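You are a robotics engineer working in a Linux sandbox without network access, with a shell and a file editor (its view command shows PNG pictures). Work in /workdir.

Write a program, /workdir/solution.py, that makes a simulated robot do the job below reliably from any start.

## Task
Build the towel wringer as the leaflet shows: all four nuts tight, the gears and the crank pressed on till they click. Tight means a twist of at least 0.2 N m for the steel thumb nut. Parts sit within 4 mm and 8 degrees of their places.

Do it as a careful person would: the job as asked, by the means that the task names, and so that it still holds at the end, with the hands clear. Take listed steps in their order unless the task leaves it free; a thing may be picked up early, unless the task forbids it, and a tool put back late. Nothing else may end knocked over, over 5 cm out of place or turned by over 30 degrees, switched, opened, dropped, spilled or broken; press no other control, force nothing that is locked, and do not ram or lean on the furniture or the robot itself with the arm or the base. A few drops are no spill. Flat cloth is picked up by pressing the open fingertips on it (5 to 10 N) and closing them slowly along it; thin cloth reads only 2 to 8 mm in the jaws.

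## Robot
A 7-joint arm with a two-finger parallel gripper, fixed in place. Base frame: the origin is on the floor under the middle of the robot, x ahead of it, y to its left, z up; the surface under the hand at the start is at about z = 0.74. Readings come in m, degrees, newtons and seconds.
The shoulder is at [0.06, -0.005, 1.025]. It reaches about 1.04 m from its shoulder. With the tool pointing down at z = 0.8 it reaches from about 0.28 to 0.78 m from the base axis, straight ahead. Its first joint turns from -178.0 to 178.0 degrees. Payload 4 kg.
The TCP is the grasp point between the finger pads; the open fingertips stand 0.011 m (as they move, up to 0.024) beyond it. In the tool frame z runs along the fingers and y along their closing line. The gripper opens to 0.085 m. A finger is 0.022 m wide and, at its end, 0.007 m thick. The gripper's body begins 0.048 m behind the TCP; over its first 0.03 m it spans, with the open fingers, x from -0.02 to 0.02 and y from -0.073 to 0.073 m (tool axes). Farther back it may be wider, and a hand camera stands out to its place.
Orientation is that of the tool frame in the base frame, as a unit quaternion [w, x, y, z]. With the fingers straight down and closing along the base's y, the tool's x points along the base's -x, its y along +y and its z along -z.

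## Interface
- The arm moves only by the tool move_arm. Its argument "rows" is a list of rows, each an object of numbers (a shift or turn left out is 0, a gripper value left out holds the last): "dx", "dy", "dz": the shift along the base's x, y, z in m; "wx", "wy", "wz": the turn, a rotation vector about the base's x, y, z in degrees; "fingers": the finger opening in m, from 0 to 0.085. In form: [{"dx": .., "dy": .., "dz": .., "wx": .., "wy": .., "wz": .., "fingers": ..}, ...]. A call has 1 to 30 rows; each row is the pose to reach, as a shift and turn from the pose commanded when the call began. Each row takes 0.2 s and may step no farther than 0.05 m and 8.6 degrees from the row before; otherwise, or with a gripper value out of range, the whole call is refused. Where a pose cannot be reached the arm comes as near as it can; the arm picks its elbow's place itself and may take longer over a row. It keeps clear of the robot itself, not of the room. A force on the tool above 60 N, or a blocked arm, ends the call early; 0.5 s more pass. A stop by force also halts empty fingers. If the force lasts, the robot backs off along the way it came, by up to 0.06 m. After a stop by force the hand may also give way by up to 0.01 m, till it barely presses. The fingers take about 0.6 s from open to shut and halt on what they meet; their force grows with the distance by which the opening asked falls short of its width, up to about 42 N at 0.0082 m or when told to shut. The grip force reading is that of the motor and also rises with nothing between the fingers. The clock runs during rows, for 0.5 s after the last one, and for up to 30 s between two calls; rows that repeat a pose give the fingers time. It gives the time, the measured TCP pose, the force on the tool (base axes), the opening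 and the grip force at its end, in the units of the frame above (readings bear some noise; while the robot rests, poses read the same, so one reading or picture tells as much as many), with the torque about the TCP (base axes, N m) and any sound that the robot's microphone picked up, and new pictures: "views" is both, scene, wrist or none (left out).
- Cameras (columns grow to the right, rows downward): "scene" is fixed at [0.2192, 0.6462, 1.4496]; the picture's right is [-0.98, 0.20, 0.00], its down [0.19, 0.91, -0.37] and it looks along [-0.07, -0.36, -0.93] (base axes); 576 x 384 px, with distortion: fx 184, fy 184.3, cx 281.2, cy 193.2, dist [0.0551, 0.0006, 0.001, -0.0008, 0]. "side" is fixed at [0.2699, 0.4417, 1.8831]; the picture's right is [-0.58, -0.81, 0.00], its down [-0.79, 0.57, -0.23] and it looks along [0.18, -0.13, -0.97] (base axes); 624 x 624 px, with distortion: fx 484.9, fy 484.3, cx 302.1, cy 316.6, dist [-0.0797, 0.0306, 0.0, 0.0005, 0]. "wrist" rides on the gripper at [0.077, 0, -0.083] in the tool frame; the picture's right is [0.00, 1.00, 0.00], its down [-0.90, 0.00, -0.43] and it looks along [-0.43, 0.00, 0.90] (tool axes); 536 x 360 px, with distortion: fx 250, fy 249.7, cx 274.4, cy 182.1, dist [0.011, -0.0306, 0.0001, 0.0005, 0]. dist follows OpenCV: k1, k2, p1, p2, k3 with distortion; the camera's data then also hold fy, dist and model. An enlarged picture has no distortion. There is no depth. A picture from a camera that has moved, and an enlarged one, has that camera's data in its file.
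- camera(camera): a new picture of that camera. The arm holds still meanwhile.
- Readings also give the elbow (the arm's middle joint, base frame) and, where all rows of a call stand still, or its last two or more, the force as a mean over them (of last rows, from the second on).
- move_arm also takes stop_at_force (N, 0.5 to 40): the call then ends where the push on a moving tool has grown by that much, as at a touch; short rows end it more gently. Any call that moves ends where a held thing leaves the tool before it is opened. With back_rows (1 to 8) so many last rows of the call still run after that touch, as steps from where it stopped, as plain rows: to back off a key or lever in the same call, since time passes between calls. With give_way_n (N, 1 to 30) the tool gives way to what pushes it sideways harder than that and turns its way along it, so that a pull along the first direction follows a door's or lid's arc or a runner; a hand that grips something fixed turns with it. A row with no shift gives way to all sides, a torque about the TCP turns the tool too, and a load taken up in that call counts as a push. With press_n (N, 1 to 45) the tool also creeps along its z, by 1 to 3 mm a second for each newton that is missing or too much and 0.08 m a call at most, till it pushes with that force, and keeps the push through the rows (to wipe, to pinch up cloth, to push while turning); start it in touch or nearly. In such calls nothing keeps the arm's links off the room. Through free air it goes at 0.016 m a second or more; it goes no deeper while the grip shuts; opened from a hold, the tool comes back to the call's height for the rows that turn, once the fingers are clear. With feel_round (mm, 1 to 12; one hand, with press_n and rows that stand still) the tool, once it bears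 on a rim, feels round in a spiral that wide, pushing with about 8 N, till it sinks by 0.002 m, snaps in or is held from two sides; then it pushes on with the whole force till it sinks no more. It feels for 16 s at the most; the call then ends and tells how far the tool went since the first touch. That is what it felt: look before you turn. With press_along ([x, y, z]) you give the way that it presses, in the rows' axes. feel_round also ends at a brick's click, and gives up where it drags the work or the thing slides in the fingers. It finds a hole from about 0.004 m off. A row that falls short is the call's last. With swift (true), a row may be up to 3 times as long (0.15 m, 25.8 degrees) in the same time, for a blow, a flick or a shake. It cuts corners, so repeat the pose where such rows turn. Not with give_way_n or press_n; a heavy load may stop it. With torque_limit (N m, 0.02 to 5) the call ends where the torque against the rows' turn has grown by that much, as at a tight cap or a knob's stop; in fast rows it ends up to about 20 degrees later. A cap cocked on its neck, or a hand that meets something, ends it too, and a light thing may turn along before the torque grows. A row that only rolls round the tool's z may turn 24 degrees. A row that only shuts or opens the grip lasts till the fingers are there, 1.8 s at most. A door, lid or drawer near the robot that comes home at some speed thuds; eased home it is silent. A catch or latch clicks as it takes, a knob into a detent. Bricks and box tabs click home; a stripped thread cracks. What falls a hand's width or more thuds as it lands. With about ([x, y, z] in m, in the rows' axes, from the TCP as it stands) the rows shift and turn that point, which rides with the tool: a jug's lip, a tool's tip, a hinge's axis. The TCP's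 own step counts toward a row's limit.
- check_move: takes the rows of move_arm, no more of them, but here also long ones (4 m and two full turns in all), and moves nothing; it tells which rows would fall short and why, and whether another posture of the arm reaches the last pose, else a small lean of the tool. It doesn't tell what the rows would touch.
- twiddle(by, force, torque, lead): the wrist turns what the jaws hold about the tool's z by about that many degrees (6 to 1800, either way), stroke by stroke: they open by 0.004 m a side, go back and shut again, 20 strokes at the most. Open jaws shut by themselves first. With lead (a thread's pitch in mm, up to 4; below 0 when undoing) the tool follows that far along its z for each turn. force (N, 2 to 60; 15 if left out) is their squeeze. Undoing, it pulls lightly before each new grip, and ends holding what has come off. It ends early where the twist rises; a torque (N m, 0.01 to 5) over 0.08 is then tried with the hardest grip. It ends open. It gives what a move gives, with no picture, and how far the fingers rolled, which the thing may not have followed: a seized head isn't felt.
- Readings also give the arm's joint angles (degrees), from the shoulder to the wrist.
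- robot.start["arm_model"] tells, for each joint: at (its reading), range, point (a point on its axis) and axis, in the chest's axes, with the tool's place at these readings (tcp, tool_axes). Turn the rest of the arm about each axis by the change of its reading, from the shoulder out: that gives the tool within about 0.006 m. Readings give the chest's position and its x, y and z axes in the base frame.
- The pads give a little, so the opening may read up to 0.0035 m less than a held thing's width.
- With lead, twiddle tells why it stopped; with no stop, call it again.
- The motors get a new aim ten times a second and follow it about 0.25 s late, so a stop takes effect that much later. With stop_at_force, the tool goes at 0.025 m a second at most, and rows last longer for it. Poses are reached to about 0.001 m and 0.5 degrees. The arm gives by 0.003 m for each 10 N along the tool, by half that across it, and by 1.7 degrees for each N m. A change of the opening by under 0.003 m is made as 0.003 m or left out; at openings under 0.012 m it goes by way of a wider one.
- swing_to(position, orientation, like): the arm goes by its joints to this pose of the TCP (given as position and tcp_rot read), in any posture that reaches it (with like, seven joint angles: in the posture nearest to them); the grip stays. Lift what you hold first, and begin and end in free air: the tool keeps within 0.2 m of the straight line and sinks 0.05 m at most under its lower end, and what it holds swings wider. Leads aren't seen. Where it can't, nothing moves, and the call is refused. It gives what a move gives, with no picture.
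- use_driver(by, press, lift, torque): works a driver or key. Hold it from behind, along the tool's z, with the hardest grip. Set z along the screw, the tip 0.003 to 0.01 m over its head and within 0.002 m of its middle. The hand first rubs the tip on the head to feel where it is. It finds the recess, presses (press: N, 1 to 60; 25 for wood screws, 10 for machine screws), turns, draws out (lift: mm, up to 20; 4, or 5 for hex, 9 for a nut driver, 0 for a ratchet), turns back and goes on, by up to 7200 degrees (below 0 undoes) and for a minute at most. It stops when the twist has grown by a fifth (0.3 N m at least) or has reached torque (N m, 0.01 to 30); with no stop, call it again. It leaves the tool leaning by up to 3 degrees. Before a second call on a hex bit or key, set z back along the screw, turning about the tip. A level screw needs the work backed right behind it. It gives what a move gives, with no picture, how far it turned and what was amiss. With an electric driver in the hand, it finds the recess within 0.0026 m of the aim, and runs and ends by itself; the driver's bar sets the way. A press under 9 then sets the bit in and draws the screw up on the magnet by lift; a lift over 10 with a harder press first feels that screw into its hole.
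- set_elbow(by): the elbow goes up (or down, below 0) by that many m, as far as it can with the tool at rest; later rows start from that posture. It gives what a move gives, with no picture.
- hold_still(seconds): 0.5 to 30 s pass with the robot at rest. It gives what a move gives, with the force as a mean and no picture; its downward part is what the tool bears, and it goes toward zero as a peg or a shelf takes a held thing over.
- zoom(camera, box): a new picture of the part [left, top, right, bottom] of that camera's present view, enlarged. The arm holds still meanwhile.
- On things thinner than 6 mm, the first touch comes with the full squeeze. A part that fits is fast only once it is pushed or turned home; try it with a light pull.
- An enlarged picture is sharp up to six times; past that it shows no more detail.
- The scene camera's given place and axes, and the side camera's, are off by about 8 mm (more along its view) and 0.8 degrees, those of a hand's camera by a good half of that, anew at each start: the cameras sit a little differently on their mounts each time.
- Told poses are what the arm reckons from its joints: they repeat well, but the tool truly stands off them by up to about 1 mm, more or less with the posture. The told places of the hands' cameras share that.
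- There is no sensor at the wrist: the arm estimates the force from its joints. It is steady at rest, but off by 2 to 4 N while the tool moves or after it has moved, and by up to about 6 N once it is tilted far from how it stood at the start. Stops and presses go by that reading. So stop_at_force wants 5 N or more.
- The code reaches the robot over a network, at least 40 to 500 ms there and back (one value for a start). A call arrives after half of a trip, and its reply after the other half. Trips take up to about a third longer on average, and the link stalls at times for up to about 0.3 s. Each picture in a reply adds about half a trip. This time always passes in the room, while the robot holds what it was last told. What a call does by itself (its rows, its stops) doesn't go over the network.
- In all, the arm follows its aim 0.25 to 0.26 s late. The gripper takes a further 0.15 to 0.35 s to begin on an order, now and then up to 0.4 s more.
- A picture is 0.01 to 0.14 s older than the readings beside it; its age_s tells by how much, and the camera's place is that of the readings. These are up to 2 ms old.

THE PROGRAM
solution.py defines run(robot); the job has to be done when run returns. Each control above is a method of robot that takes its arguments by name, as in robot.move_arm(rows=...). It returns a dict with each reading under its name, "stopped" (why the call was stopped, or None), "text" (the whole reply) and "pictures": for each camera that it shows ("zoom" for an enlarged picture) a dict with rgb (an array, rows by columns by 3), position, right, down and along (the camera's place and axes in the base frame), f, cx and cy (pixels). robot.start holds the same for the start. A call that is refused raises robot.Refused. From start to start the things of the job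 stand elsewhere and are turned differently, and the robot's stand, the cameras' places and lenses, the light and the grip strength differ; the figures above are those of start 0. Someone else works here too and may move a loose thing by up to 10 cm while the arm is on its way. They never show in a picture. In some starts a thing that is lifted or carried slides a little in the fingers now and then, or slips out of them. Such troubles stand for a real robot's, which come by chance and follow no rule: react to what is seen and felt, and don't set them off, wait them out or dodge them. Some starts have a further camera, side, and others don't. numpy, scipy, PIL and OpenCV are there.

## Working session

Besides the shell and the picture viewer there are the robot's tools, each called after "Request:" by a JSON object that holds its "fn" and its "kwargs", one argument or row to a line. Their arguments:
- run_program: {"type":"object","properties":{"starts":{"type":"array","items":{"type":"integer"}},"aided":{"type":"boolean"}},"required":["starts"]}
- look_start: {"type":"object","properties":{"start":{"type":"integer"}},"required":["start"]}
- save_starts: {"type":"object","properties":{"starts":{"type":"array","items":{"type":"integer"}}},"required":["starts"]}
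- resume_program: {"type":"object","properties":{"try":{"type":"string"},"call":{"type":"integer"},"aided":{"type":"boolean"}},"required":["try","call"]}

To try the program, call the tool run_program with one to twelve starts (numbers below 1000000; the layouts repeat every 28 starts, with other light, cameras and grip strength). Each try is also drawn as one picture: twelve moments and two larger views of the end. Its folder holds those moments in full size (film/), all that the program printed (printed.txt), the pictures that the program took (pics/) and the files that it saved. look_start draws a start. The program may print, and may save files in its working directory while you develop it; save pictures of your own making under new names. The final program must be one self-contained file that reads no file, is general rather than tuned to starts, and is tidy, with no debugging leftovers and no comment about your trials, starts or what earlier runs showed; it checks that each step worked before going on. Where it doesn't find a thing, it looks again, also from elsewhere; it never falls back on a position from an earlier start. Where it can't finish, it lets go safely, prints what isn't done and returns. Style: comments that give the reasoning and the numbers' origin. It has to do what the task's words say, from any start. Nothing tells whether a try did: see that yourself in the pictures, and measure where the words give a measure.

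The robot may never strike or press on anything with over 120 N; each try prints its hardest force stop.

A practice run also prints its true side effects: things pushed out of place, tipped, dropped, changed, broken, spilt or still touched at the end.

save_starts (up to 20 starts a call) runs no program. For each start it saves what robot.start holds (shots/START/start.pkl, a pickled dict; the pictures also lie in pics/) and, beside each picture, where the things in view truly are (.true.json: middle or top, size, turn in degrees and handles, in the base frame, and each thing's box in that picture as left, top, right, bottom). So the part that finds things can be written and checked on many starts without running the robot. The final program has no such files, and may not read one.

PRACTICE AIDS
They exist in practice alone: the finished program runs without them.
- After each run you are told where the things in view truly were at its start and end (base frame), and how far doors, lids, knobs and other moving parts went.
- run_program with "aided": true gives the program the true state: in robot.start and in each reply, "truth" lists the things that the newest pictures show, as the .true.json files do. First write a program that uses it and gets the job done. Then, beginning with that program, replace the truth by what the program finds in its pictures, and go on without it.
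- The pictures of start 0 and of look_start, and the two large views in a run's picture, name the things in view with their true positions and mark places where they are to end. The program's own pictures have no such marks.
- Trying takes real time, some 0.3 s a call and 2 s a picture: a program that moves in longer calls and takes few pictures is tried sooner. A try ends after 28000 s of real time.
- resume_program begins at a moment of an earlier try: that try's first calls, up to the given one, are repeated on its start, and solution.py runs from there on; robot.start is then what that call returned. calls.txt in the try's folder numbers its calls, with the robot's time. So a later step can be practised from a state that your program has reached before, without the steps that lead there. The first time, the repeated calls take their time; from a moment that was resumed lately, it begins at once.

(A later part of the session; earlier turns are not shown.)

```bash
cd /workdir && cat src/c_parts.py
```

```text
# ---------------------------------------------------------------------------------------------
# The kit. Sizes were measured by fitting these shapes to enlarged pictures from several sides.
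# ---------------------------------------------------------------------------------------------

SIDES = (1, -1)
CORNERS = tuple(itertools.product(SIDES, SIDES))


def slab(half_x, half_y, bottom, top):
    return Box((-half_x, half_x), (-half_y, half_y), (bottom, top))


def mirrored(xs, ys, zs):
    """A box and those of its mirror images in x and y that differ from it."""
    spans = {(tuple(sorted(s * np.array(xs))), tuple(sorted(t * np.array(ys)))) for s, t in CORNERS}
    return [Box(x, y, zs) for x, y in sorted(spans)]


def lathe(*profile, at=(0, 0)):
    """A turned piece with the given (z, radius) profile."""
    return [Rod((*at, a[0]), (*at, b[0]), a[1], b[1])
            for a, b in zip(profile, profile[1:]) if a[0] != b[0]]


def holes(places, radius, *heights):
    return [((*place, z), Z, radius) for place in places for z in heights]


class Kind:
    """What is known of one kind of thing.

    body maps materials to the solids by which it is sought; the first one leads the search.
    details are further solids. period is the turn about its z that leaves it unchanged (0 if it
    is round). It is laid out turned by laid, with its lowest point raised over the table; tipped
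    lists the other turns in which it can come to rest. sure is the edge support from which it
    counts as seen: chance edges give up to 0.35, a well modelled thing 0.5 and more.
    """

    def __init__(self, name, count, body, details=(), rims=(), period=180, step=1.5,
                 laid=(0 * Z,), raised=0, tipped=(), skin=None, sure=0.42):
        self.name, self.count, self.period, self.sure = name, count, period, sure
        solids = [solid for group in body.values() for solid in group]
        self.shape = Shape(solids + list(details), rims, step)
        self.rough = Shape(solids, rims, self.shape.radius / 7)
        self.skin = skin or {name: self.inside(group) for name, group in body.items()}
        self.anchor = np.mean(next(iter(self.skin.values())), axis=0)
        self.laid = [self.resting(turn(rotvec), raised) for rotvec in laid]
        self.rests = [self.resting(turn(rotvec), 0) for rotvec in (*laid, *tipped)]

    @staticmethod
    def inside(solids):
        shape = Shape(solids, step=100)
        points = np.random.default_rng(0).uniform(shape.corners.min(0), shape.corners.max(0),
                                                  (1500, 3))
        return points[shape.distance(points) < -0.5][:30]

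    def resting(self, pose, height):
        return shift(z=height - apply(pose, self.shape.corners)[:, 2].min()) @ pose


UPRIGHT_X, STUD_Y, PEG_Y = 100, 28, 66.1
STUDS = [(s * UPRIGHT_X, t * STUD_Y) for s, t in CORNERS]
PEGS = [(s * UPRIGHT_X, t * PEG_Y) for s, t in CORNERS]

FRAME = Kind(
    "frame", 1, step=4, sure=0.35,
    body={"green": [slab(125, 70, 0, 11), *mirrored((92.2, 107.8), (-35.6, 35.6), (1, 64.3)),
                    *mirrored((92.2, 107.8), (12.8, 35.6), (64.3, 152.5)),
                    *mirrored((92.2, 107.8), (35.6, 84.7), (84, 94.3))]},
    details=[*mirrored((82.8, 85.6), (-32, 32), (1, 14.3)),
             *mirrored((24.6, 82.8), (29.2, 32), (1, 14.3)),
             *[rod for at in STUDS for rod in
               lathe((152.5, 6), (180, 6), (180, 2.9), (200.5, 2.9), (202, 2), at=at)],
             *[rod for at in PEGS for rod in lathe((94.3, 2.8), (106, 2.8), (108, 1.6), at=at)]])
PAN = Kind(
    "drip pan", 1, step=2, tipped=(180 * X, 90 * X), sure=0.33,     # its edges are mere glints
    body={"grey": [slab(76, 23, 0, 1.6), *mirrored((-76, 76), (25, 27), (1.6, 21)),
                   *mirrored((78, 80), (-23, 23), (1.6, 21))]})
BLOCK = Kind(
    "bearing block", 2, step=1, tipped=(90 * X, 90 * Y, 180 * X),
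    body={"brass": [slab(11.35, 11.85, 0, 11.7), *mirrored((-11.35, 11.35), (6.7, 11.85), (11.7, 26)),
                    *mirrored((8.7, 11.35), (11.85, 16.9), (0, 26))]})
LOWER_ROLLER = Kind(
    "lower roller", 1, period=0, step=2, laid=(90 * Y,), raised=5.6,
    body={"white": lathe((-86, 22), (86, 22))},
    details=[*lathe((-113.5, 5.9), (-88, 5.9), (-88, 20), (-86, 22)),
             *lathe((86, 22), (88, 20), (88, 5.9), (113.5, 5.9), (113.5, 5), (127.5, 5),
                    (127.5, 4), (142.5, 4), (143.5, 3))])
UPPER_ROLLER = Kind(
    "upper roller", 1, period=0, step=2, laid=(90 * Y,), raised=5.6,
    body={"blue": lathe((-86, 22), (86, 22))},
    details=[*[rod for s in SIDES for rod in lathe(*[(s * z, r) for z, r in (
                 (86, 22), (88, 20), (88, 15), (90.3, 15), (90.3, 11.7), (109, 11.7), (109, 5.9),
                 (113.5, 5.9))])],
             *lathe((113.5, 5), (123.5, 5), (124.5, 4))])
BOARD = Kind(
    "feed board", 2, step=2, raised=18, body={"wood": [slab(113, 22, 0, 8)]},
    rims=holes([(s * UPRIGHT_X, 0) for s in SIDES], 3.8, 0, 8))
SADDLE = Kind(
    "pressure saddle", 2, step=1, tipped=(90 * X, 90 * Y, 143 * X, 128 * Y, 180 * X),
    body={"white": [slab(11.4, 11.9, 4.7, 13.8), *mirrored((8.7, 11.4), (11.9, 16.9), (4.7, 13.8)),
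                    *lathe((13.8, 4.9), (22, 4.9))]},
    details=[*mirrored((-8.6, 8.6), (8, 11.8), (0, 4.7)), *lathe((22, 4.9), (24, 3.5))])
SPRING = Kind(
    "spring", 2, period=0, step=1, raised=1, tipped=(90 * Y,),
    body={"red": lathe((1, 8.7), (25, 8.7))}, rims=holes([(0, 0)], 5.4, 1, 25))
BRIDGE = Kind(
    "bridge", 1, step=2, raised=18, rims=holes(STUDS, 3.9, 0, 8),
    body={"green": [slab(86.3, 16, 0, 8), *mirrored((86.3, 114), (-39.9, 39.9), (0, 8))]})
NUT = Kind(
    "thumb nut", 4, period=0, step=1, tipped=(90 * Y,),
    body={"grey": lathe((0, 12.5), (15, 12.35))}, rims=holes([(0, 0)], 3.3, 0, 15),
    skin={"hole": np.array([14 * Z]), "grey": ring(14 * Z, Z, 8, np.inf)[0]})
GEAR = Kind(
    "gear", 2, period=0, sure=0.3,      # its teeth are not modelled
    body={"black": lathe((0, 22.8), (10, 22.8))}, rims=holes([(0, 0)], 5.3, 0, 10))
CRANK = Kind(
    "crank", 1, period=360, laid=(90 * X, -90 * X, 0 * X), rims=holes([(0, 0)], 4.1, 0, 16),
    body={"brown": lathe((13, 9), (45, 9.4), at=(61, 0)),
          "green": [*lathe((0, 11), (16, 11)), Box((8, 61), (-7, 7), (0, 7))]},
    details=[*lathe((0, 7), (7, 7), (7, 6), (13, 9), at=(61, 0)),
             *lathe((45, 9.4), (56, 5.9), at=(61, 0))])

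# The rollers look alike end for end but for these shaft ends, which take the gears.
SHAFT_ENDS = {LOWER_ROLLER: Shape(lathe((128, 4), (143, 4)), step=1),
              UPPER_ROLLER: Shape(lathe((120, 5), (124, 5)), step=1)}

# An A3 sheet that leans back by 30 degrees, ruled into three rows.
LEAFLET = Kind(
    "leaflet", 1, period=360, step=10, sure=0.3, laid=(60 * X,),
    body={"print": [Box((-210, 210), (0, 297), (-1.5, 0)), Box((-203, 203), (8, 94), (0, 0.2)),
                    Box((-203, 203), (181, 267), (0, 0.2))]},
    skin={"print": np.array([(x, y, 0) for x in range(-175, 176, 25) for y in (25, 70)])})

# What stays on the table, in the axes of the thing that it bears.
FIXTURES = {
    LEAFLET: Shape([Box((-210, 210), (0, 297), (-120, -2))], step=10),
    BRIDGE: Shape([slab(60, 24, -18, -14), *mirrored((47, 60), (-24, 24), (-14, 0))], step=4),
    BOARD: Shape([slab(70, 38, -18, -15), *mirrored((57, 70), (-38, 38), (-14, 0))], step=4),
    **dict.fromkeys(SHAFT_ENDS, Shape([Box((14, 28), (-40, 40), (-68, 68))], step=4))}

# The large ones come first, as each find hides its pixels from the later searches.
KINDS = (FRAME, LEAFLET, BRIDGE, UPPER_ROLLER, LOWER_ROLLER, BOARD, CRANK, GEAR, BLOCK, SPRING,
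         PAN, SADDLE, NUT)

ON_TABLE = (5, 5, 0.01, 0.01, 0.01, 8)     # doubt about the pose of a thing that lies there


def scan(view, kind, rest):
    """Likely poses, with their scores, of a kind that lies as rest does."""
    blockers = view.hand + view.blockers
    view = view.halved if kind.shape.radius > 100 else view
    free = ~view.silhouette(blockers)
    anchor = apply(rest, kind.anchor)
    scale = view.scale(view.on_level(view.middle, anchor[2])[0])
    material, points = next(iter(kind.skin.items()))
    girth = max(0.3, 0.3 * scale * np.median(np.std(points, axis=0)))
    like = cv2.GaussianBlur(view.paint(material) * free, (0, 0), girth)
    # A thing's middle may be a bore or in shade, and the frame's covered by what is built in.
    like = cv2.morphologyEx(like, cv2.MORPH_DILATE if kind is FRAME else cv2.MORPH_CLOSE,
                            np.ones((1 + int((90 if kind is FRAME else 12) * scale),) * 2))
    edgy = cv2.GaussianBlur(view.edge_maps.max(0) * free, (0, 0), 0.4 * scale * kind.shape.radius)
    stride = 2 if len(points) > 1 else 1
    spots = view.on_level(
        stride * np.argwhere(((like > 0.45) & (edgy > 0.08))[::stride, ::stride])[:, ::-1],
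        anchor[2])
    out = norm((spots - SHOULDER)[:, :2], axis=1)
    spots = spots[(out > 245) & (out < 1150)]      # past the robot's own stand, and not too far
    # What is hidden or outside the picture counts neither for nor much against a pose.
    layers = [np.where(free, layer, 0.2) for layer in view.edge_maps]
    layers += [np.where(free, view.paint(name), 0.3) for name in kind.skin]
    layers = np.pad(np.float32(layers), ((0, 0), (1, 1), (1, 1)), constant_values=0.25)
    period = kind.period if abs(rest[2, 2]) > 0.99 else 360 if kind.period else 180
    yaws = np.arange(0, max(period, 1), np.degrees(2.5 / (scale * kind.shape.radius)))
    found = []
    # Within a tile the outline is seen from much the same side.
    tiles = (spots[:, :2] // 150) @ (1, 100)
    for tile in (spots[tiles == key] for key in np.unique(tiles)):
        moves = np.float32((tile - tile.mean(0)) @ view.pose[:3, :3]).T[:, :, None]

        def gather(points, layer):
            x, y, z = moves + np.float32((points - view.eye) @ view.pose[:3, :3]).T[:, None]
            column, row = (
                (along / z * np.float32(focal) + np.float32(middle + 1.5)).clip(0, int(size) + 1)
                .astype(np.int32) for along, focal, middle, size
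                in zip((x, y), view.focal, view.middle, view.size))
            return layers.take((np.int32(layer) * layers.shape[1] + row) * layers.shape[2]
                               + column).mean(1)

        for yaw in yaws:
            pose = shift(*tile.mean(0)) @ turn(yaw * Z) @ shift(*-anchor) @ rest
            if kind is LEAFLET and abs(wrap(heading(pose[:, 1]) - heading(tile[0]))) > 50:
                continue        # it stands facing the reader
            points, _, normals = view.trace(kind.rough, pose)
            some = slice(None, None, len(points) // 70 + 1)
            score = gather(points[some], np.round(heading(normals[some].T) / 22.5) % 8)
            for layer, skin in enumerate(kind.skin.values(), 8):
                score *= gather(apply(pose, skin), layer) ** (1 / len(kind.skin))
            found += [(score[k], tile[k], yaw)
                      for k in np.argsort(-score)[:max(3, 200 // len(yaws))] if score[k] > 0.08]
    peaks = []
    for score, spot, yaw in sorted(found, key=first, reverse=True):
        if all(norm(spot - other) > 15 or abs(wrap(yaw - turned, period or 1)) > 40
               for _, other, turned in peaks):
            peaks.append((score, spot, yaw))
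            if len(peaks) == kind.count + 9:
                break
    return [(score, shift(*spot) @ turn(yaw * Z) @ shift(*-anchor) @ rest)
            for score, spot, yaw in peaks]


def likeness(views, kind, pose):
    """How well (0-1) the colours at a pose suit the kind."""
    shares = []
    for name, skin in kind.skin.items():
        values = []
        for view in views:
            points = apply(pose, skin)
            column, row = view.project(points[view.sees(points)]).round().astype(int).T
            values += list(view.paint(name)[row, column])
        shares.append(np.mean(values) if values else 0.3)
    return np.prod(shares) ** (1 / len(shares))


def candidates(views, kind, rests):
    """Poses of a kind that the views bear out together, the best first, with their scores."""
    guesses = [(score, pose, index) for index, view in enumerate(views) for rest in rests
               for score, pose in scan(view, kind, rest)]
    if not guesses:
        return []
    scores, poses, sources = map(np.array, zip(*guesses))
    centres = (poses @ np.r_[kind.shape.centre, 1])[:, :3]
    near = norm(centres[:, None] - centres, axis=2) < 7 + kind.shape.radius / 15
    # What truly lies on the table turns up at the same spot in several views.
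    votes = sum(np.max(near * scores * (sources == index), axis=1) for index in set(sources))
    chosen = []
    for k in np.argsort(-scores * np.sqrt(votes)):
        if near[k, chosen].sum() < 3 and len(chosen) < 8 + 5 * kind.count:
            chosen.append(k)
    found = [fit(views, kind.shape, pose, ON_TABLE, (6, 4, 2)) for pose in poses[chosen]]
    return sorted(((support * likeness(views, kind, pose), pose) for pose, support in found),
                  key=first, reverse=True)
```

```bash
cd /workdir && cat src/d_arm.py src/e_scene.py
```

```text
# ---------------------------------------------------------------------------------------------
# The arm and the hand.
# ---------------------------------------------------------------------------------------------

# The lengths follow from robot.start["arm_model"]; the limits are its ranges less a reserve.
SHOULDER = np.array([60.0, 0.0, 1025.0])
UPPER_ARM, OFFSET, FOREARM, WRIST_TO_TCP = 420.8, 11.8, 314.3, 309.5
JOINT_LIMITS = np.array([93, 120, 170, 140, 167, 112, 167])     # the first: short of the mast
STRAIGHTEST_ELBOW = 12
STEEPEST_UPPER_ARM = 6      # upright, the first and third joints wander against each other

# The hand camera's nominal pose in the tool frame, for choosing where to look from.
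CAMERA = from_axes(Y, (-0.903, 0, -0.429), (-0.429, 0, 0.903), (77, 0, -83))
FINGERS_DOWN = turn(180 * X)
WIDE_OPEN = 85


class Trouble(Exception):
    """A step did not work out; the message tells what was seen or felt."""


def fingertip(opening):
    """How far the fingertips stand beyond the TCP: they swing on links 57 mm long."""
    return 24 - 57.15 * (0.9945 - np.sqrt(1 - ((opening / 2 - 6) / 57.15) ** 2))


@lru_cache(maxsize=None)
def finger_shape(opening):
    tip, half = fingertip(opening), opening / 2
    return Shape([*mirrored((-11, 11), (half, half + 7.5), (tip - 38, tip)),
                  *mirrored((-8, 8), (half + 7, half + 15), (tip - 38, tip - 6)),
                  *mirrored((-14, 14), (half + 1, half + 32), (tip - 64, tip - 36)),
                  *mirrored((-20, 20), (0.6 * half, 62 + 0.13 * opening), (-110, tip - 59)),
                  slab(20, 40, -110, -68)], step=5)


# The gripping faces of the open fingers, as the camera shows them.
PAD_FACES = Shape(mirrored((-11, 11), (42.85, 42.9), (-26.5, 10.9)), step=1)


# The gripper's base, the wrist, and the camera housings on it.
WRIST_SHAPE = Shape([*lathe((-90, 39), (-135, 39), (-135, 48), (-360, 48)),
                     Box((38, 100), (-13, 13), (-130, -80)), Box((38, 80), (-47, 47), (-176, -137)),
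                     Box((-54, -38), (-17, 17), (-136, -99))], step=10)


def tool_pose(joints):
    pose = shift(*SHOULDER)
    links = (0 * Z, UPPER_ARM * Z - OFFSET * Y, OFFSET * Y, FOREARM * Z, 0 * Z, WRIST_TO_TCP * Z, 0 * Z)
    for angle, axis, link in zip(joints, (Z, Y, -Z, Y, -Z, Y, -Z), links):
        pose = pose @ turn(angle * axis) @ shift(*link)
    return pose @ turn(180 * Z)


def allowed(joints):
    # Bent the other way, the wrist is kept near straight: getting farther takes a wide sweep.
    return np.all(np.abs(joints) <= JOINT_LIMITS) and joints[1] > STEEPEST_UPPER_ARM and joints[5] > -45


def posture(pose, bend=1):
    """Joint angles for a tool pose, elbow up and wrist bent to the side bend; None if none."""
    wrist = pose[:3, 3] - WRIST_TO_TCP * pose[:3, 2] - SHOULDER
    cos = (wrist @ wrist - UPPER_ARM ** 2 - FOREARM ** 2) / (2 * UPPER_ARM * FOREARM)
    if abs(cos) > np.cos(np.radians(STRAIGHTEST_ELBOW)):
        return None
    bearing, elbow = heading(wrist), np.degrees(np.arccos(cos))
    shoulder = (heading((wrist[2], norm(wrist[:2])))
                - heading((UPPER_ARM + FOREARM * cos, FOREARM * np.sqrt(1 - cos ** 2))))
    rest = (turn(bearing * Z) @ turn((shoulder + elbow) * Y))[:3, :3].T @ pose[:3, :3]
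    joints = np.array([bearing, shoulder, 0, elbow, -heading(bend * rest[:, 2]),
                       bend * angle_between(rest[:, 2], Z), heading(bend * rest[2])])
    return joints if allowed(joints) else None


def strain(joints):
    """How awkward a posture is: near a limit, with a stretched elbow or a straight wrist."""
    return (np.sum((joints / JOINT_LIMITS) ** 8) + max(0, 1.6 - joints[3] / 25)
            + max(0, 3 - abs(joints[5]) / 8) + 3 * (joints[5] < 0))


def best_posture(pose):
    """The posture with the wrist bent the usual way, else the other one, else None."""
    usual = posture(pose)
    return posture(pose, -1) if usual is None else usual


def follows(joints, poses):
    """Whether the arm gets from a posture (or None) through near poses without a leap of a joint."""
    for pose in poses if joints is not None else ():
        before, joints = joints, posture(pose, np.sign(joints[5]) or 1)
        if joints is None or np.abs(joints - before).max() > 50:
            return False
    return joints is not None


def between(start, end, step, turn_step=8.0):
    """Poses evenly spaced on the straight way after start, up to end."""
    move, rotvec = end[:3, 3] - start[:3, 3], rotvec_of(end @ inv(start))
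    count = max(1, int(np.ceil(max(norm(move) / step, norm(rotvec) / turn_step))))
    return [shift(*move * k / count) @ turn(rotvec * k / count, start[:3, 3]) @ start
            for k in range(1, count + 1)]


def sweep(start, end):
    """Postures 2.5 degrees apart on the line in the joints from start to end."""
    return np.linspace(start, end, 2 + int(np.abs(end - start).max() / 2.5))


class Arm:
    """The robot's calls, in mm and poses.

    Rows count from the pose last commanded, which is not told, and round which the arm scatters
    by 0.3 mm. It is kept in aim: taken from the reading where the robot has set it itself, and
    then bettered by the mean of further readings.
    """

    def __init__(self, robot):
        self.robot, self.reply = robot, robot.start
        self.aim, self.readings = self.pose, 1
        self.heard = ""

    @property
    def pose(self):
        pose = shift(*1000 * np.array(self.reply["position"]))
        pose[:3, :3] = Rotation.from_quat(np.roll(self.reply["tcp_rot"], -1)).as_matrix()
        return pose

    @property
    def joints(self):
        return np.array(self.reply["joint angles"])

    @property
    def opening(self):
        return 1000 * self.reply["width"]

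    def call(self, name, **arguments):
        """Make a call that moves the arm; gives why it was stopped, or None."""
        try:
            self.reply = getattr(self.robot, name)(**arguments)
        except self.robot.Refused as refusal:
            raise Trouble(f"{name} was refused: {refusal}") from None
        self.aim, self.readings = self.pose, 1
        self.heard += str(self.reply.get("heard", ""))
        return self.reply["stopped"]

    def trim(self):
        """Count the last reading toward aim; the tool must stand free."""
        self.readings = min(self.readings + 1, 4)
        miss = np.r_[(self.pose - self.aim)[:3, 3], rotvec_of(self.pose @ inv(self.aim))]
        miss /= self.readings
        self.aim = shift(*miss[:3]) @ turn(miss[3:], self.aim[:3, 3]) @ self.aim

    def follow(self, poses, opening=None, **options):
        for done in range(0, len(poses), 30):
            part, rows, readings = poses[done:done + 30], [], self.readings
            for pose in part:
                values = np.r_[(pose - self.aim)[:3, 3] / 1000, rotvec_of(pose @ inv(self.aim))]
                rows.append(dict(zip(("dx", "dy", "dz", "wx", "wy", "wz"), values.tolist())))
                if opening is not None:
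                    rows[-1]["fingers"] = float(min(opening, WIDE_OPEN)) / 1000
            if self.call("move_arm", rows=rows, **options):
                break
            if set(options) <= {"stop_at_force", "torque_limit"}:
                self.aim, self.readings = part[-1], readings
        return self.reply["stopped"]

    def move(self, pose, step=30, turn_step=8.0, **options):
        """Go straight to a pose, step mm a row; the last row is doubled to let the arm settle."""
        return self.follow(between(self.aim, pose, step, turn_step) + [pose], **options)

    def grip(self, opening):
        self.follow([self.aim], opening)

    def swing(self, joints):
        """Go to a posture on a line in the joints."""
        poses = [tool_pose(step) for step in sweep(self.joints, joints)]
        # swing_to keeps to that line only where the tool neither strays nor dips much on it.
        stray = np.array([pose[:3, 3] for pose in poses])
        stray -= np.linspace(stray[0], stray[-1], len(stray))
        if norm(stray, axis=1).max() > 150 or stray[:, 2].min() < -35:
            return self.swing((self.joints + joints) / 2) or self.swing(joints)
        quaternion = np.roll(Rotation.from_matrix(poses[-1][:3, :3]).as_quat(), 1)
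        try:
            return self.call("swing_to", position=(poses[-1][:3, 3] / 1000).tolist(),
                             orientation=quaternion.tolist(), like=joints.tolist())
        except Trouble:
            # Rows take the tool the same way, but leave the elbow's place to the arm.
            return self.follow([pose for start, end in zip([self.aim] + poses[1:], poses[1:])
                                for pose in between(start, end, 30)] + poses[-1:])


# ---------------------------------------------------------------------------------------------
# What stands where, and the ways between.
# ---------------------------------------------------------------------------------------------

class Thing:
    def __init__(self, kind, pose):
        self.kind, self.pose = kind, pose
        self.built_in = None        # its pose in the frame's axes, once it is there

    @property
    def centre(self):
        return apply(self.pose, self.kind.shape.centre)


def gap(bodies, others, enough=30.0):
    """The least distance between two lists of (shape, pose), up to enough."""
    for one, two in itertools.product(bodies, others):
        apart = norm(apply(one[1], one[0].centre) - apply(two[1], two[0].centre))
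        if apart < one[0].radius + two[0].radius + max(enough, 0):
            for (shape, pose), (other, other_pose) in ((one, two), (two, one)):
                points = apply(inv(pose) @ other_pose, other.feelers)
                near = np.all(np.abs(points - shape.centre) < shape.half + max(enough, 0), axis=1)
                if near.any():
                    enough = min(enough, shape.distance(points[near]).min())
    return enough


def depth_in(outline, points):
    """How far inside a convex outline on the table each point is."""
    return -np.max(points[:, :2] @ outline.equations[:, :2].T + outline.equations[:, 2], axis=1)


def hand_bodies(pose, opening):
    return [(finger_shape(round(opening)), pose), (WRIST_SHAPE, pose)]


def around_shoulder(bearing, radius, height):
    return apply(turn(bearing * Z), (radius, 0, height)) + SHOULDER * (1, 1, 0)


def from_shoulder(point):
    """A point's bearing and level distance from the shoulder."""
    return heading(point - SHOULDER), norm((point - SHOULDER)[:2])


def looking(eye, target, roll=0):
    """The tool pose for a look from eye at target; unrolled, the camera is on the far side."""
    along = unit(target - eye)
    right = unit(np.cross(np.cross(along, np.cross(eye - SHOULDER, Z)), along))
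    return from_axes(right, np.cross(along, right), along, eye) @ turn(roll * Z) @ inv(CAMERA)


def raised(pose, height, bend):
    """Postures for a pose taken up to a height: straight up first, then farther and farther aside."""
    out = unit((apply(pose, -WRIST_TO_TCP * Z) - SHOULDER) * (1, 1, 0))
    ways = [0 * out, -10 * out] + [far * apply(turn(angle * Z), out) for far in (25, 50, 90, 150)
                                   for angle in (180, 0, 135, -135, 90, -90)]
    for way in ways if height > pose[2, 3] else ways[:1]:
        joints = posture(shift(*way[:2], max(0, height - pose[2, 3])) @ pose, bend)
        if joints is not None:
            yield joints


class Scene:
    def __init__(self):
        self.table = 740.0
        self.things = []
        # (shape, pose) of the robot's column, and later of the racks and of the leaflet's prop
        self.fixtures = [(Shape(lathe((-285, 120), (150, 120)), step=20), shift(*SHOULDER))]
        self.frame = None
        self.extent = None      # the outline of where the kit lay at first
        self.bounds = None      # the outline that the hand keeps within, for fear of walls

    def fence(self):
        centres = np.array([thing.centre for thing in self.things])
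        self.extent = ConvexHull(np.vstack([ring(at, Z, 1, np.inf)[0] for at in centres])[:, :2])
        self.bounds = ConvexHull(np.vstack([ring(SHOULDER, Z, 420, 50)[0]] + [
            ring(at, Z, 160, 50)[0] for at in centres])[:, :2])

    def of(self, kind):
        return [thing for thing in self.things if thing.kind is kind]

    def bodies(self, *left_out):
        return [(thing.kind.shape, thing.pose) for thing in self.things if thing not in left_out]

    def move(self, thing, pose):
        thing.pose = pose
        for other in self.things:
            if thing is self.frame and other.built_in is not None:
                other.pose = pose @ other.built_in

    def admits(self, thing):
        """Whether a new thing's place is not taken by a known one."""
        if thing.kind is LEAFLET and (self.frame.centre - thing.centre) @ thing.pose[:3, 2] < 0:
            return False        # it faces the work
        others = self.bodies() + self.fixtures * (thing.kind not in FIXTURES)
        return (gap([(thing.kind.shape, thing.pose)], others, 1) > -2
                and all(norm(thing.centre - other.centre) > 12 for other in self.things))

    def room(self, bodies, *left_out, enough=30.0):
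        """How far some bodies keep from the table and from all on it, up to enough."""
        corners = np.vstack([apply(pose, shape.corners) for shape, pose in bodies])
        if self.bounds:
            enough = min(enough, depth_in(self.bounds, corners).min())
        return gap(bodies, self.bodies(*left_out) + self.fixtures,
                   min(enough, corners[:, 2].min() - self.table))
```

```bash
cd /workdir && cat src/f_grasp.py
```

```text
# ---------------------------------------------------------------------------------------------
# Where the parts go, and how to hold them for it.
# ---------------------------------------------------------------------------------------------

class Seat:
    """A part's place in the frame's axes; the gears are at the frame's +x end.

    The part comes in against the direction out, and can first catch on something entry mm from
    home. Where the hand can't follow it all the way, it may slide the last drop mm by itself.
    The last thread mm are screwed.
    """

    def __init__(self, kind, pose, entry, drop=0, thread=0, out=Z):
        self.kind, self.pose, self.out = kind, pose, out
        self.entry, self.drop, self.thread = entry, drop, thread


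LOWER_SHAFT, UPPER_SHAFT = shift(z=82.5) @ turn(90 * Y), shift(z=126.5) @ turn(90 * Y)

# In the leaflet's order. The heights are the parts' sizes added up.
SEATS = [Seat(PAN, shift(z=12), 3),
         *[Seat(BLOCK, shift(s * UPRIGHT_X, 0, 65), 88, drop=24) for s in SIDES],
         Seat(LOWER_ROLLER, LOWER_SHAFT, 30),
         *[Seat(BOARD, shift(0, s * PEG_Y, 95), 13) for s in SIDES],
         Seat(UPPER_ROLLER, UPPER_SHAFT, 36),
         *[Seat(SADDLE, shift(s * UPRIGHT_X, 0, 138), 15, drop=10) for s in SIDES],
         *[Seat(SPRING, shift(s * UPRIGHT_X, 0, 152), 10) for s in SIDES],
         Seat(BRIDGE, shift(z=180), 22),
         *[Seat(NUT, shift(*at, 188), 14, thread=6) for at in STUDS],
         Seat(GEAR, shift(113) @ LOWER_SHAFT, 31, out=X),
         Seat(GEAR, shift(113) @ UPPER_SHAFT, 12, out=X),
         Seat(CRANK, shift(127.5) @ LOWER_SHAFT, 16, out=X)]

Grasp = namedtuple("Grasp", "pose width point cost")    # pose: the tool's, in the part's axes
# The part's pose, the tool's in its axes, and the mm by which the fingers open and the part falls.
Station = namedtuple("Station", "pose tool play drop")
Plan = namedtuple("Plan", "cost thing grasp pick place")


def pinches(point, closing, approach, width, depths, cost=0.0, leans=range(-180, 180, 15),
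            lean_cost=0.02, lead=0):
    """Grasps round a point: leaning about the closing line, with the tips depths beyond it.

    On a low part, leaning pads go on by up to lead mm, so that their lowest corners bear on it.
    """
    grasps = []
    for side, lean, (rank, depth) in itertools.product(SIDES, leans, enumerate(depths)):
        pose = (from_axes(np.cross(side * closing, approach), side * closing, approach, point)
                @ shift(lead * np.sin(np.radians(2 * lean))) @ turn(lean * Y)
                @ shift(z=depth - fingertip(width)))
        grasps.append(Grasp(pose, width, np.array(point, float),
                            cost + 0.5 * rank + lean_cost * min(abs(lean), 60)))
    return grasps


def bar_pinches(middle, along, approach, width, depths, offsets, rolls=(0,)):
    """Grasps across a long part, best near its middle and with the nearer end well in view."""
    grasps = []
    for offset, roll in itertools.product(offsets, rolls):
        rolled = apply(turn(roll * along), approach)
        deeper = np.add(depths, width / 2 * np.sin(np.radians(abs(roll))))      # for the upper finger
        for grasp in pinches(middle + offset * along, np.cross(rolled, along), rolled, width, deeper,
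                             abs(offset) / 30 + abs(roll) / 3, range(-50, 51, 10), 0.01):
            ends = apply(inv(grasp.pose @ CAMERA), middle + np.outer(SIDES, 115 * along))
            shown = np.all(ends[:, 1] > -0.68 * ends[:, 2])
            grasps.append(grasp._replace(cost=grasp.cost + 2 * (not shown)))
    return grasps


GRASPS = {
    PAN: bar_pinches(11 * Z, X, -Z, 54, (2, -2), (0, 15, 30)),
    BLOCK: (pinches(13 * Z, X, -Z, 23, (-2, 4)) + pinches(13 * Z, Y, -Z, 34, (4, -2), 1)
            + pinches(13 * Z, Z, X, 26, (4, -2), 1)),
    LOWER_ROLLER: bar_pinches(3 * Z, Z, X, 44, (12, 7), (0, 10, -10)),
    UPPER_ROLLER: bar_pinches(0 * Z, Z, X, 44, (12, 7), (0, 10, -10)),
    BOARD: bar_pinches(4 * Z, X, -Z, 44, (8, 5, 2), (0, 20, 35, 90), (0, 5, -5, 10, -10, 15, -15)),
    SADDLE: pinches(9.3 * Z, X, -Z, 23, (2, -1)) + pinches(9.3 * Z, Y, -Z, 34, (4, -1), 1),
    SPRING: pinches(13 * Z, X, -Z, 17.5, (3, -1)),
    BRIDGE: bar_pinches(4 * Z, X, -Z, 32, (8, 5, 2, -1), (0, 15, 28)),
    NUT: pinches(7.5 * Z, X, -Z, 25.5, (3, 0, -3)),
    GEAR: pinches(5 * Z, X, -Z, 44, (3, 0, -2.5, -6), lead=8),
    CRANK: (pinches(8 * Z, Y, -Z, 22, (3, 1, -2), lead=8)
            + pinches(61 * X + 30 * Z, X, -Z, 18.5, (8, 4, 1), 1)),
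}


def likes(kind, pose):
    """The poses in which a kind looks the same as in this one."""
    return [pose @ turn(angle * Z) for angle in range(0, 360, kind.period or 10)]


def reaches(poses, grasp):
    """(effort, part's pose) for those of the poses at which the arm can hold the grasp."""
    found = []
    for pose in poses:
        tool = pose @ grasp.pose
        joints = best_posture(tool) if tool[2, 2] < -0.2 else None
        if joints is not None:
            found.append((strain(joints) + 1 + tool[2, 2] + 3 * abs(tool[2, 1]), pose))
    return sorted(found, key=first)


def finger_play(scene, thing, pose, tool, width, way, plays):
    """By how much the fingers can be open round a thing and on the way off it; None if not at all."""
    if (scene.room(hand_bodies(tool, width), thing, enough=2) < 1.2
            or not follows(best_posture(tool), [shift(*share * way) @ tool for share in (0.3, 0.6, 1)])):
        return None
    for play in plays:
        if (gap(hand_bodies(tool, width + play), [(thing.kind.shape, pose)], 2) >= 1.5
                and all(scene.room(hand_bodies(shift(*share * way) @ tool, width + play), thing,
                                   enough=2) >= 1.2 for share in (0, 0.1, 0.25, 0.45, 0.7, 1))):
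            return play
    return None


def picks_of(scene, thing, grasp, reached):
    """(effort, Station) for those of the reached poses at which the fingers get at a thing."""
    # A small thing in a tight spot may be taken askew: the jaws turn it square as they shut.
    skews = (0, 12, -12, 24, -24) if thing.kind in (BLOCK, SADDLE) else (0,)
    for skew, (effort, pose) in itertools.product(skews, reached):
        tool = turn(skew * Z, apply(pose, grasp.point)) @ pose @ grasp.pose
        play = finger_play(scene, thing, pose, tool, grasp.width, -60 * tool[:3, 2],
                           np.array([14, 9, 5]) + abs(skew) / 2)
        if play:
            hand = [body for back in (0, 25, 50) for body in hand_bodies(tool @ shift(z=-back), grasp.width)]
            tight = 10 - gap(hand, scene.bodies(thing) + scene.fixtures, 10)
            yield (effort + (14 - play) / 8 + tight / 6 + abs(skew) / 2,
                   Station(pose, inv(pose) @ tool, play, 0))


def places_of(scene, thing, grasp, reached, seat):
    """(effort, Station) for those of the reached poses at which the fingers can leave a thing."""
    way = scene.frame.pose[:3, :3] @ seat.out * (seat.entry + 30) if seat else 40 * Z
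    for (effort, pose), drop in itertools.product(reached, range(0, (seat.drop if seat else 0) + 1, 2)):
        held = shift(z=drop) @ pose
        play = finger_play(scene, thing, held, held @ grasp.pose, grasp.width, way, (8,))
        if play:
            yield effort + drop / 12, Station(pose, grasp.pose, play, drop)


def plan_move(scene, thing, start, goal, seat=None):
    """The best Plan to take a thing from start to goal (its seat, or a place on the table)."""
    kind = thing.kind
    starts, goals = likes(kind, start), likes(kind, goal)
    options = []
    for grasp in GRASPS[kind]:
        # A nut is turned about the tool's z; the crank is pushed on by its hub.
        if seat and (kind is NUT and grasp.pose[2, 2] > -0.999 or kind is CRANK and grasp.point[0]):
            continue
        picks = reaches(starts, grasp)
        places = picks and reaches(goals, grasp)
        if places:
            options.append((grasp.cost + picks[0][0] + places[0][0], grasp, picks, places))
    best = None
    for hope, grasp, picks, places in sorted(options, key=first):
        if best and hope > best.cost - 0.2:
            break
        pick = min(itertools.islice(picks_of(scene, thing, grasp, picks), 3), key=first, default=None)
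        place = pick and next(places_of(scene, thing, grasp, places, seat), None)
        if place and (not best or grasp.cost + pick[0] + place[0] < best.cost):
            best = Plan(grasp.cost + pick[0] + place[0], thing, grasp, pick[1], place[1])
    return best


def free_spots(scene, thing):
    """Spots in easy reach with the most room round them. Amid the kit, there is surely table."""
    spots = np.array([around_shoulder(bearing, radius, scene.table)
                      for bearing in range(-88, 89, 4) for radius in range(400, 641, 30)])
    spots = spots[depth_in(scene.extent, spots) > 15]
    room = np.min([shape.distance(apply(inv(pose), spots + height * Z)) - height / 2
                   for shape, pose in scene.bodies(thing) + scene.fixtures for height in (5, 90)], 0)
    merit = np.minimum(room, thing.kind.shape.radius + 50) - norm(spots - thing.centre, axis=1) / 25
    chosen = []
    for spot in spots[np.argsort(-merit)]:
        if all(norm(spot - other) > 55 for other in chosen):
            chosen.append(spot)
    return chosen[:5]


def stopovers(scene, thing, rests):
    """Poses in which a thing can be put down, the handiest first."""
    kind = thing.kind
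    for spot, rest in itertools.product(free_spots(scene, thing), rests):
        period = (kind.period or 1) if abs(rest[2, 2]) > 0.99 else 360
        for yaw in range(0, period, 45):
            pose = (shift(*spot) @ turn((from_shoulder(spot)[0] + yaw) * Z)
                    @ shift(*-apply(rest, kind.shape.centre)[:2]) @ rest)
            if gap([(kind.shape, pose)], scene.bodies(thing) + scene.fixtures) > 12:
                yield pose


def plan_stopover(scene, thing, seat):
    """A Plan that puts a thing down where it can be gripped anew for its seat, or None."""
    kind = thing.kind

    def by_way_of(rests, onward):
        # The cheapest of the first few stopovers that lead on, and the costs from each that does.
        options, costs = [], []
        for pose in stopovers(scene, thing, rests):
            cost = onward(pose)
            if cost < np.inf:
                costs.append((cost, pose))
                plan = plan_move(scene, thing, thing.pose, pose)
                options += [(plan.cost + cost, plan)] if plan else []
            if len(options) == 6 or len(costs) == 16:
                break
        return min(options, key=first, default=(0, None))[1], sorted(costs, key=first)

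    def cost_of(start, goal, seat=None):
        plan = plan_move(scene, thing, start, goal, seat)
        return plan.cost if plan else np.inf

    plan, lasts = by_way_of([kind.rests[len(kind.laid) - 1]],
                            lambda pose: cost_of(pose, scene.frame.pose @ seat.pose, seat))
    # What lies on its head, or with its top away from the robot, is stood up in two goes.
    return plan or by_way_of(
        [rest for rest in kind.rests if abs(rest[2, 2]) < 0.1],
        lambda pose: min([cost + cost_of(pose, last) for cost, last in lasts[:8]], default=np.inf))[0]


# The frame is slid by a grip across both posts of one upright, with the palm above its studs.
FRAME_GRASP = Grasp(shift(UPRIGHT_X, 0, 164) @ FINGERS_DOWN, 72, np.array([UPRIGHT_X, 0, 150]), 0)
# Drawn sideways there, a plate that bears on its corners turns about this point by itself. A turn
# about any other point takes a torque that wrings the posts out of the fingers.
PIVOT = -130 * X
# The room that the wringer takes once it is built; nothing could be lifted from under its boards.
BUILT = Shape([slab(125, 92, 0, 200)], step=10)


def handy(scene, pose, spare):
    """Whether the nuts, gears and crank can be put on a frame at this pose, give or take spare mm."""
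    def reached(tools):
        postures = (posture(shift(*way) @ tool) for tool in tools
                    for way in spare * np.array([X, -X, Y, -Y]))
        return all(joints is not None and joints[3] > 20 for joints in postures)

    def pushes(places, slants):
        for dip, spin in slants:
            tools = [pose @ shift(out, 0, height) @ turn(spin * X) @ turn(-dip * Y)
                     @ from_axes(Z, Y, -X, 22 * X) for out, height in places]
            if reached(tools) and scene.room(hand_bodies(tools[0], 52), *scene.things) > 10:
                return True
        return False

    crank = [(CRANK.rough, pose @ shift(out) @ SEATS[-1].pose) for out in (0, 45)]
    return (reached(shift(*at) @ turn(from_shoulder(at)[0] * Z) @ FINGERS_DOWN
                    for at in apply(pose, [(*stud, 255) for stud in STUDS]))
            and pushes(((180, 82), (118, 82), (160, 126)), ((30, 0), (30, 25), (30, -25)))
            and pushes(((182, 82), (135, 82)), ((30, 0), (45, 0)))
            and scene.room(crank, *scene.things) > 5 + spare / 8)


def frame_grip(way):
    """The handier tool pose, in the frame's axes, for sliding it through some poses; or None."""
    options = []
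    for roll in (0, 180):
        grip = FRAME_GRASP.pose @ turn(roll * Z)
        path = [posture(pose @ shift(z=up) @ grip) for pose in way for up in (0, 70)]
        if all(joints is not None for joints in path) and np.ptp(path, axis=0).max() < 180:
            options.append((max(map(strain, path)), grip))
    return min(options, key=first, default=(0, None))[1]


def plan_slide(scene):
    """The least slide that makes the frame handy: its poses, and the loose things in its way.

    Held by one end, it is drawn lengthways, turned, and drawn again. The poses have that end at +x.
    """
    frame, best = scene.frame, None
    riding = [thing for thing in scene.things if thing is frame or thing.built_in is not None]
    small = [thing for thing in scene.things if thing.kind.shape.radius < 70 and thing not in riding]
    options = [((abs(pull) + abs(more)) / 50 + abs(angle) / 20, start, pull, angle, more)
               for start in likes(FRAME, frame.pose) for pull in range(-80, 201, 20)
               for angle in range(-60, 61, 5) for more in range(-90, 91, 30)]
    for cost, start, pull, angle, more in sorted(options, key=first):
        if best and cost > best[0]:
            break
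        end = start @ shift(pull) @ turn(angle * Z, PIVOT) @ shift(more)
        if (depth_in(scene.extent, apply(end, np.outer(SIDES, UPRIGHT_X * X))).min() < -20
                or not any(handy(scene, pose, 12) for pose in likes(FRAME, end))):
            continue
        way = [start @ shift(a * pull) @ turn(b * angle * Z, PIVOT) @ shift(c * more)
               for a, b, c in np.clip((np.arange(13)[:, None] - (0, 4, 10)) / (4, 6, 2), 0, 1)]
        bodies = [(FRAME.rough, pose) for pose in way] + [(BUILT, end)]
        if (frame_grip(way) is not None
                and gap(bodies, scene.bodies(*riding, *small) + scene.fixtures) > 10):
            blocking = [thing for thing in small if gap(bodies, [(thing.kind.shape, thing.pose)]) < 14]
            if not best or cost + 2 * len(blocking) < best[0]:
                best = cost + 2 * len(blocking), way, blocking
    if not best:
        raise Trouble("there is no room to bring the frame within reach")
    return best[1:]
```

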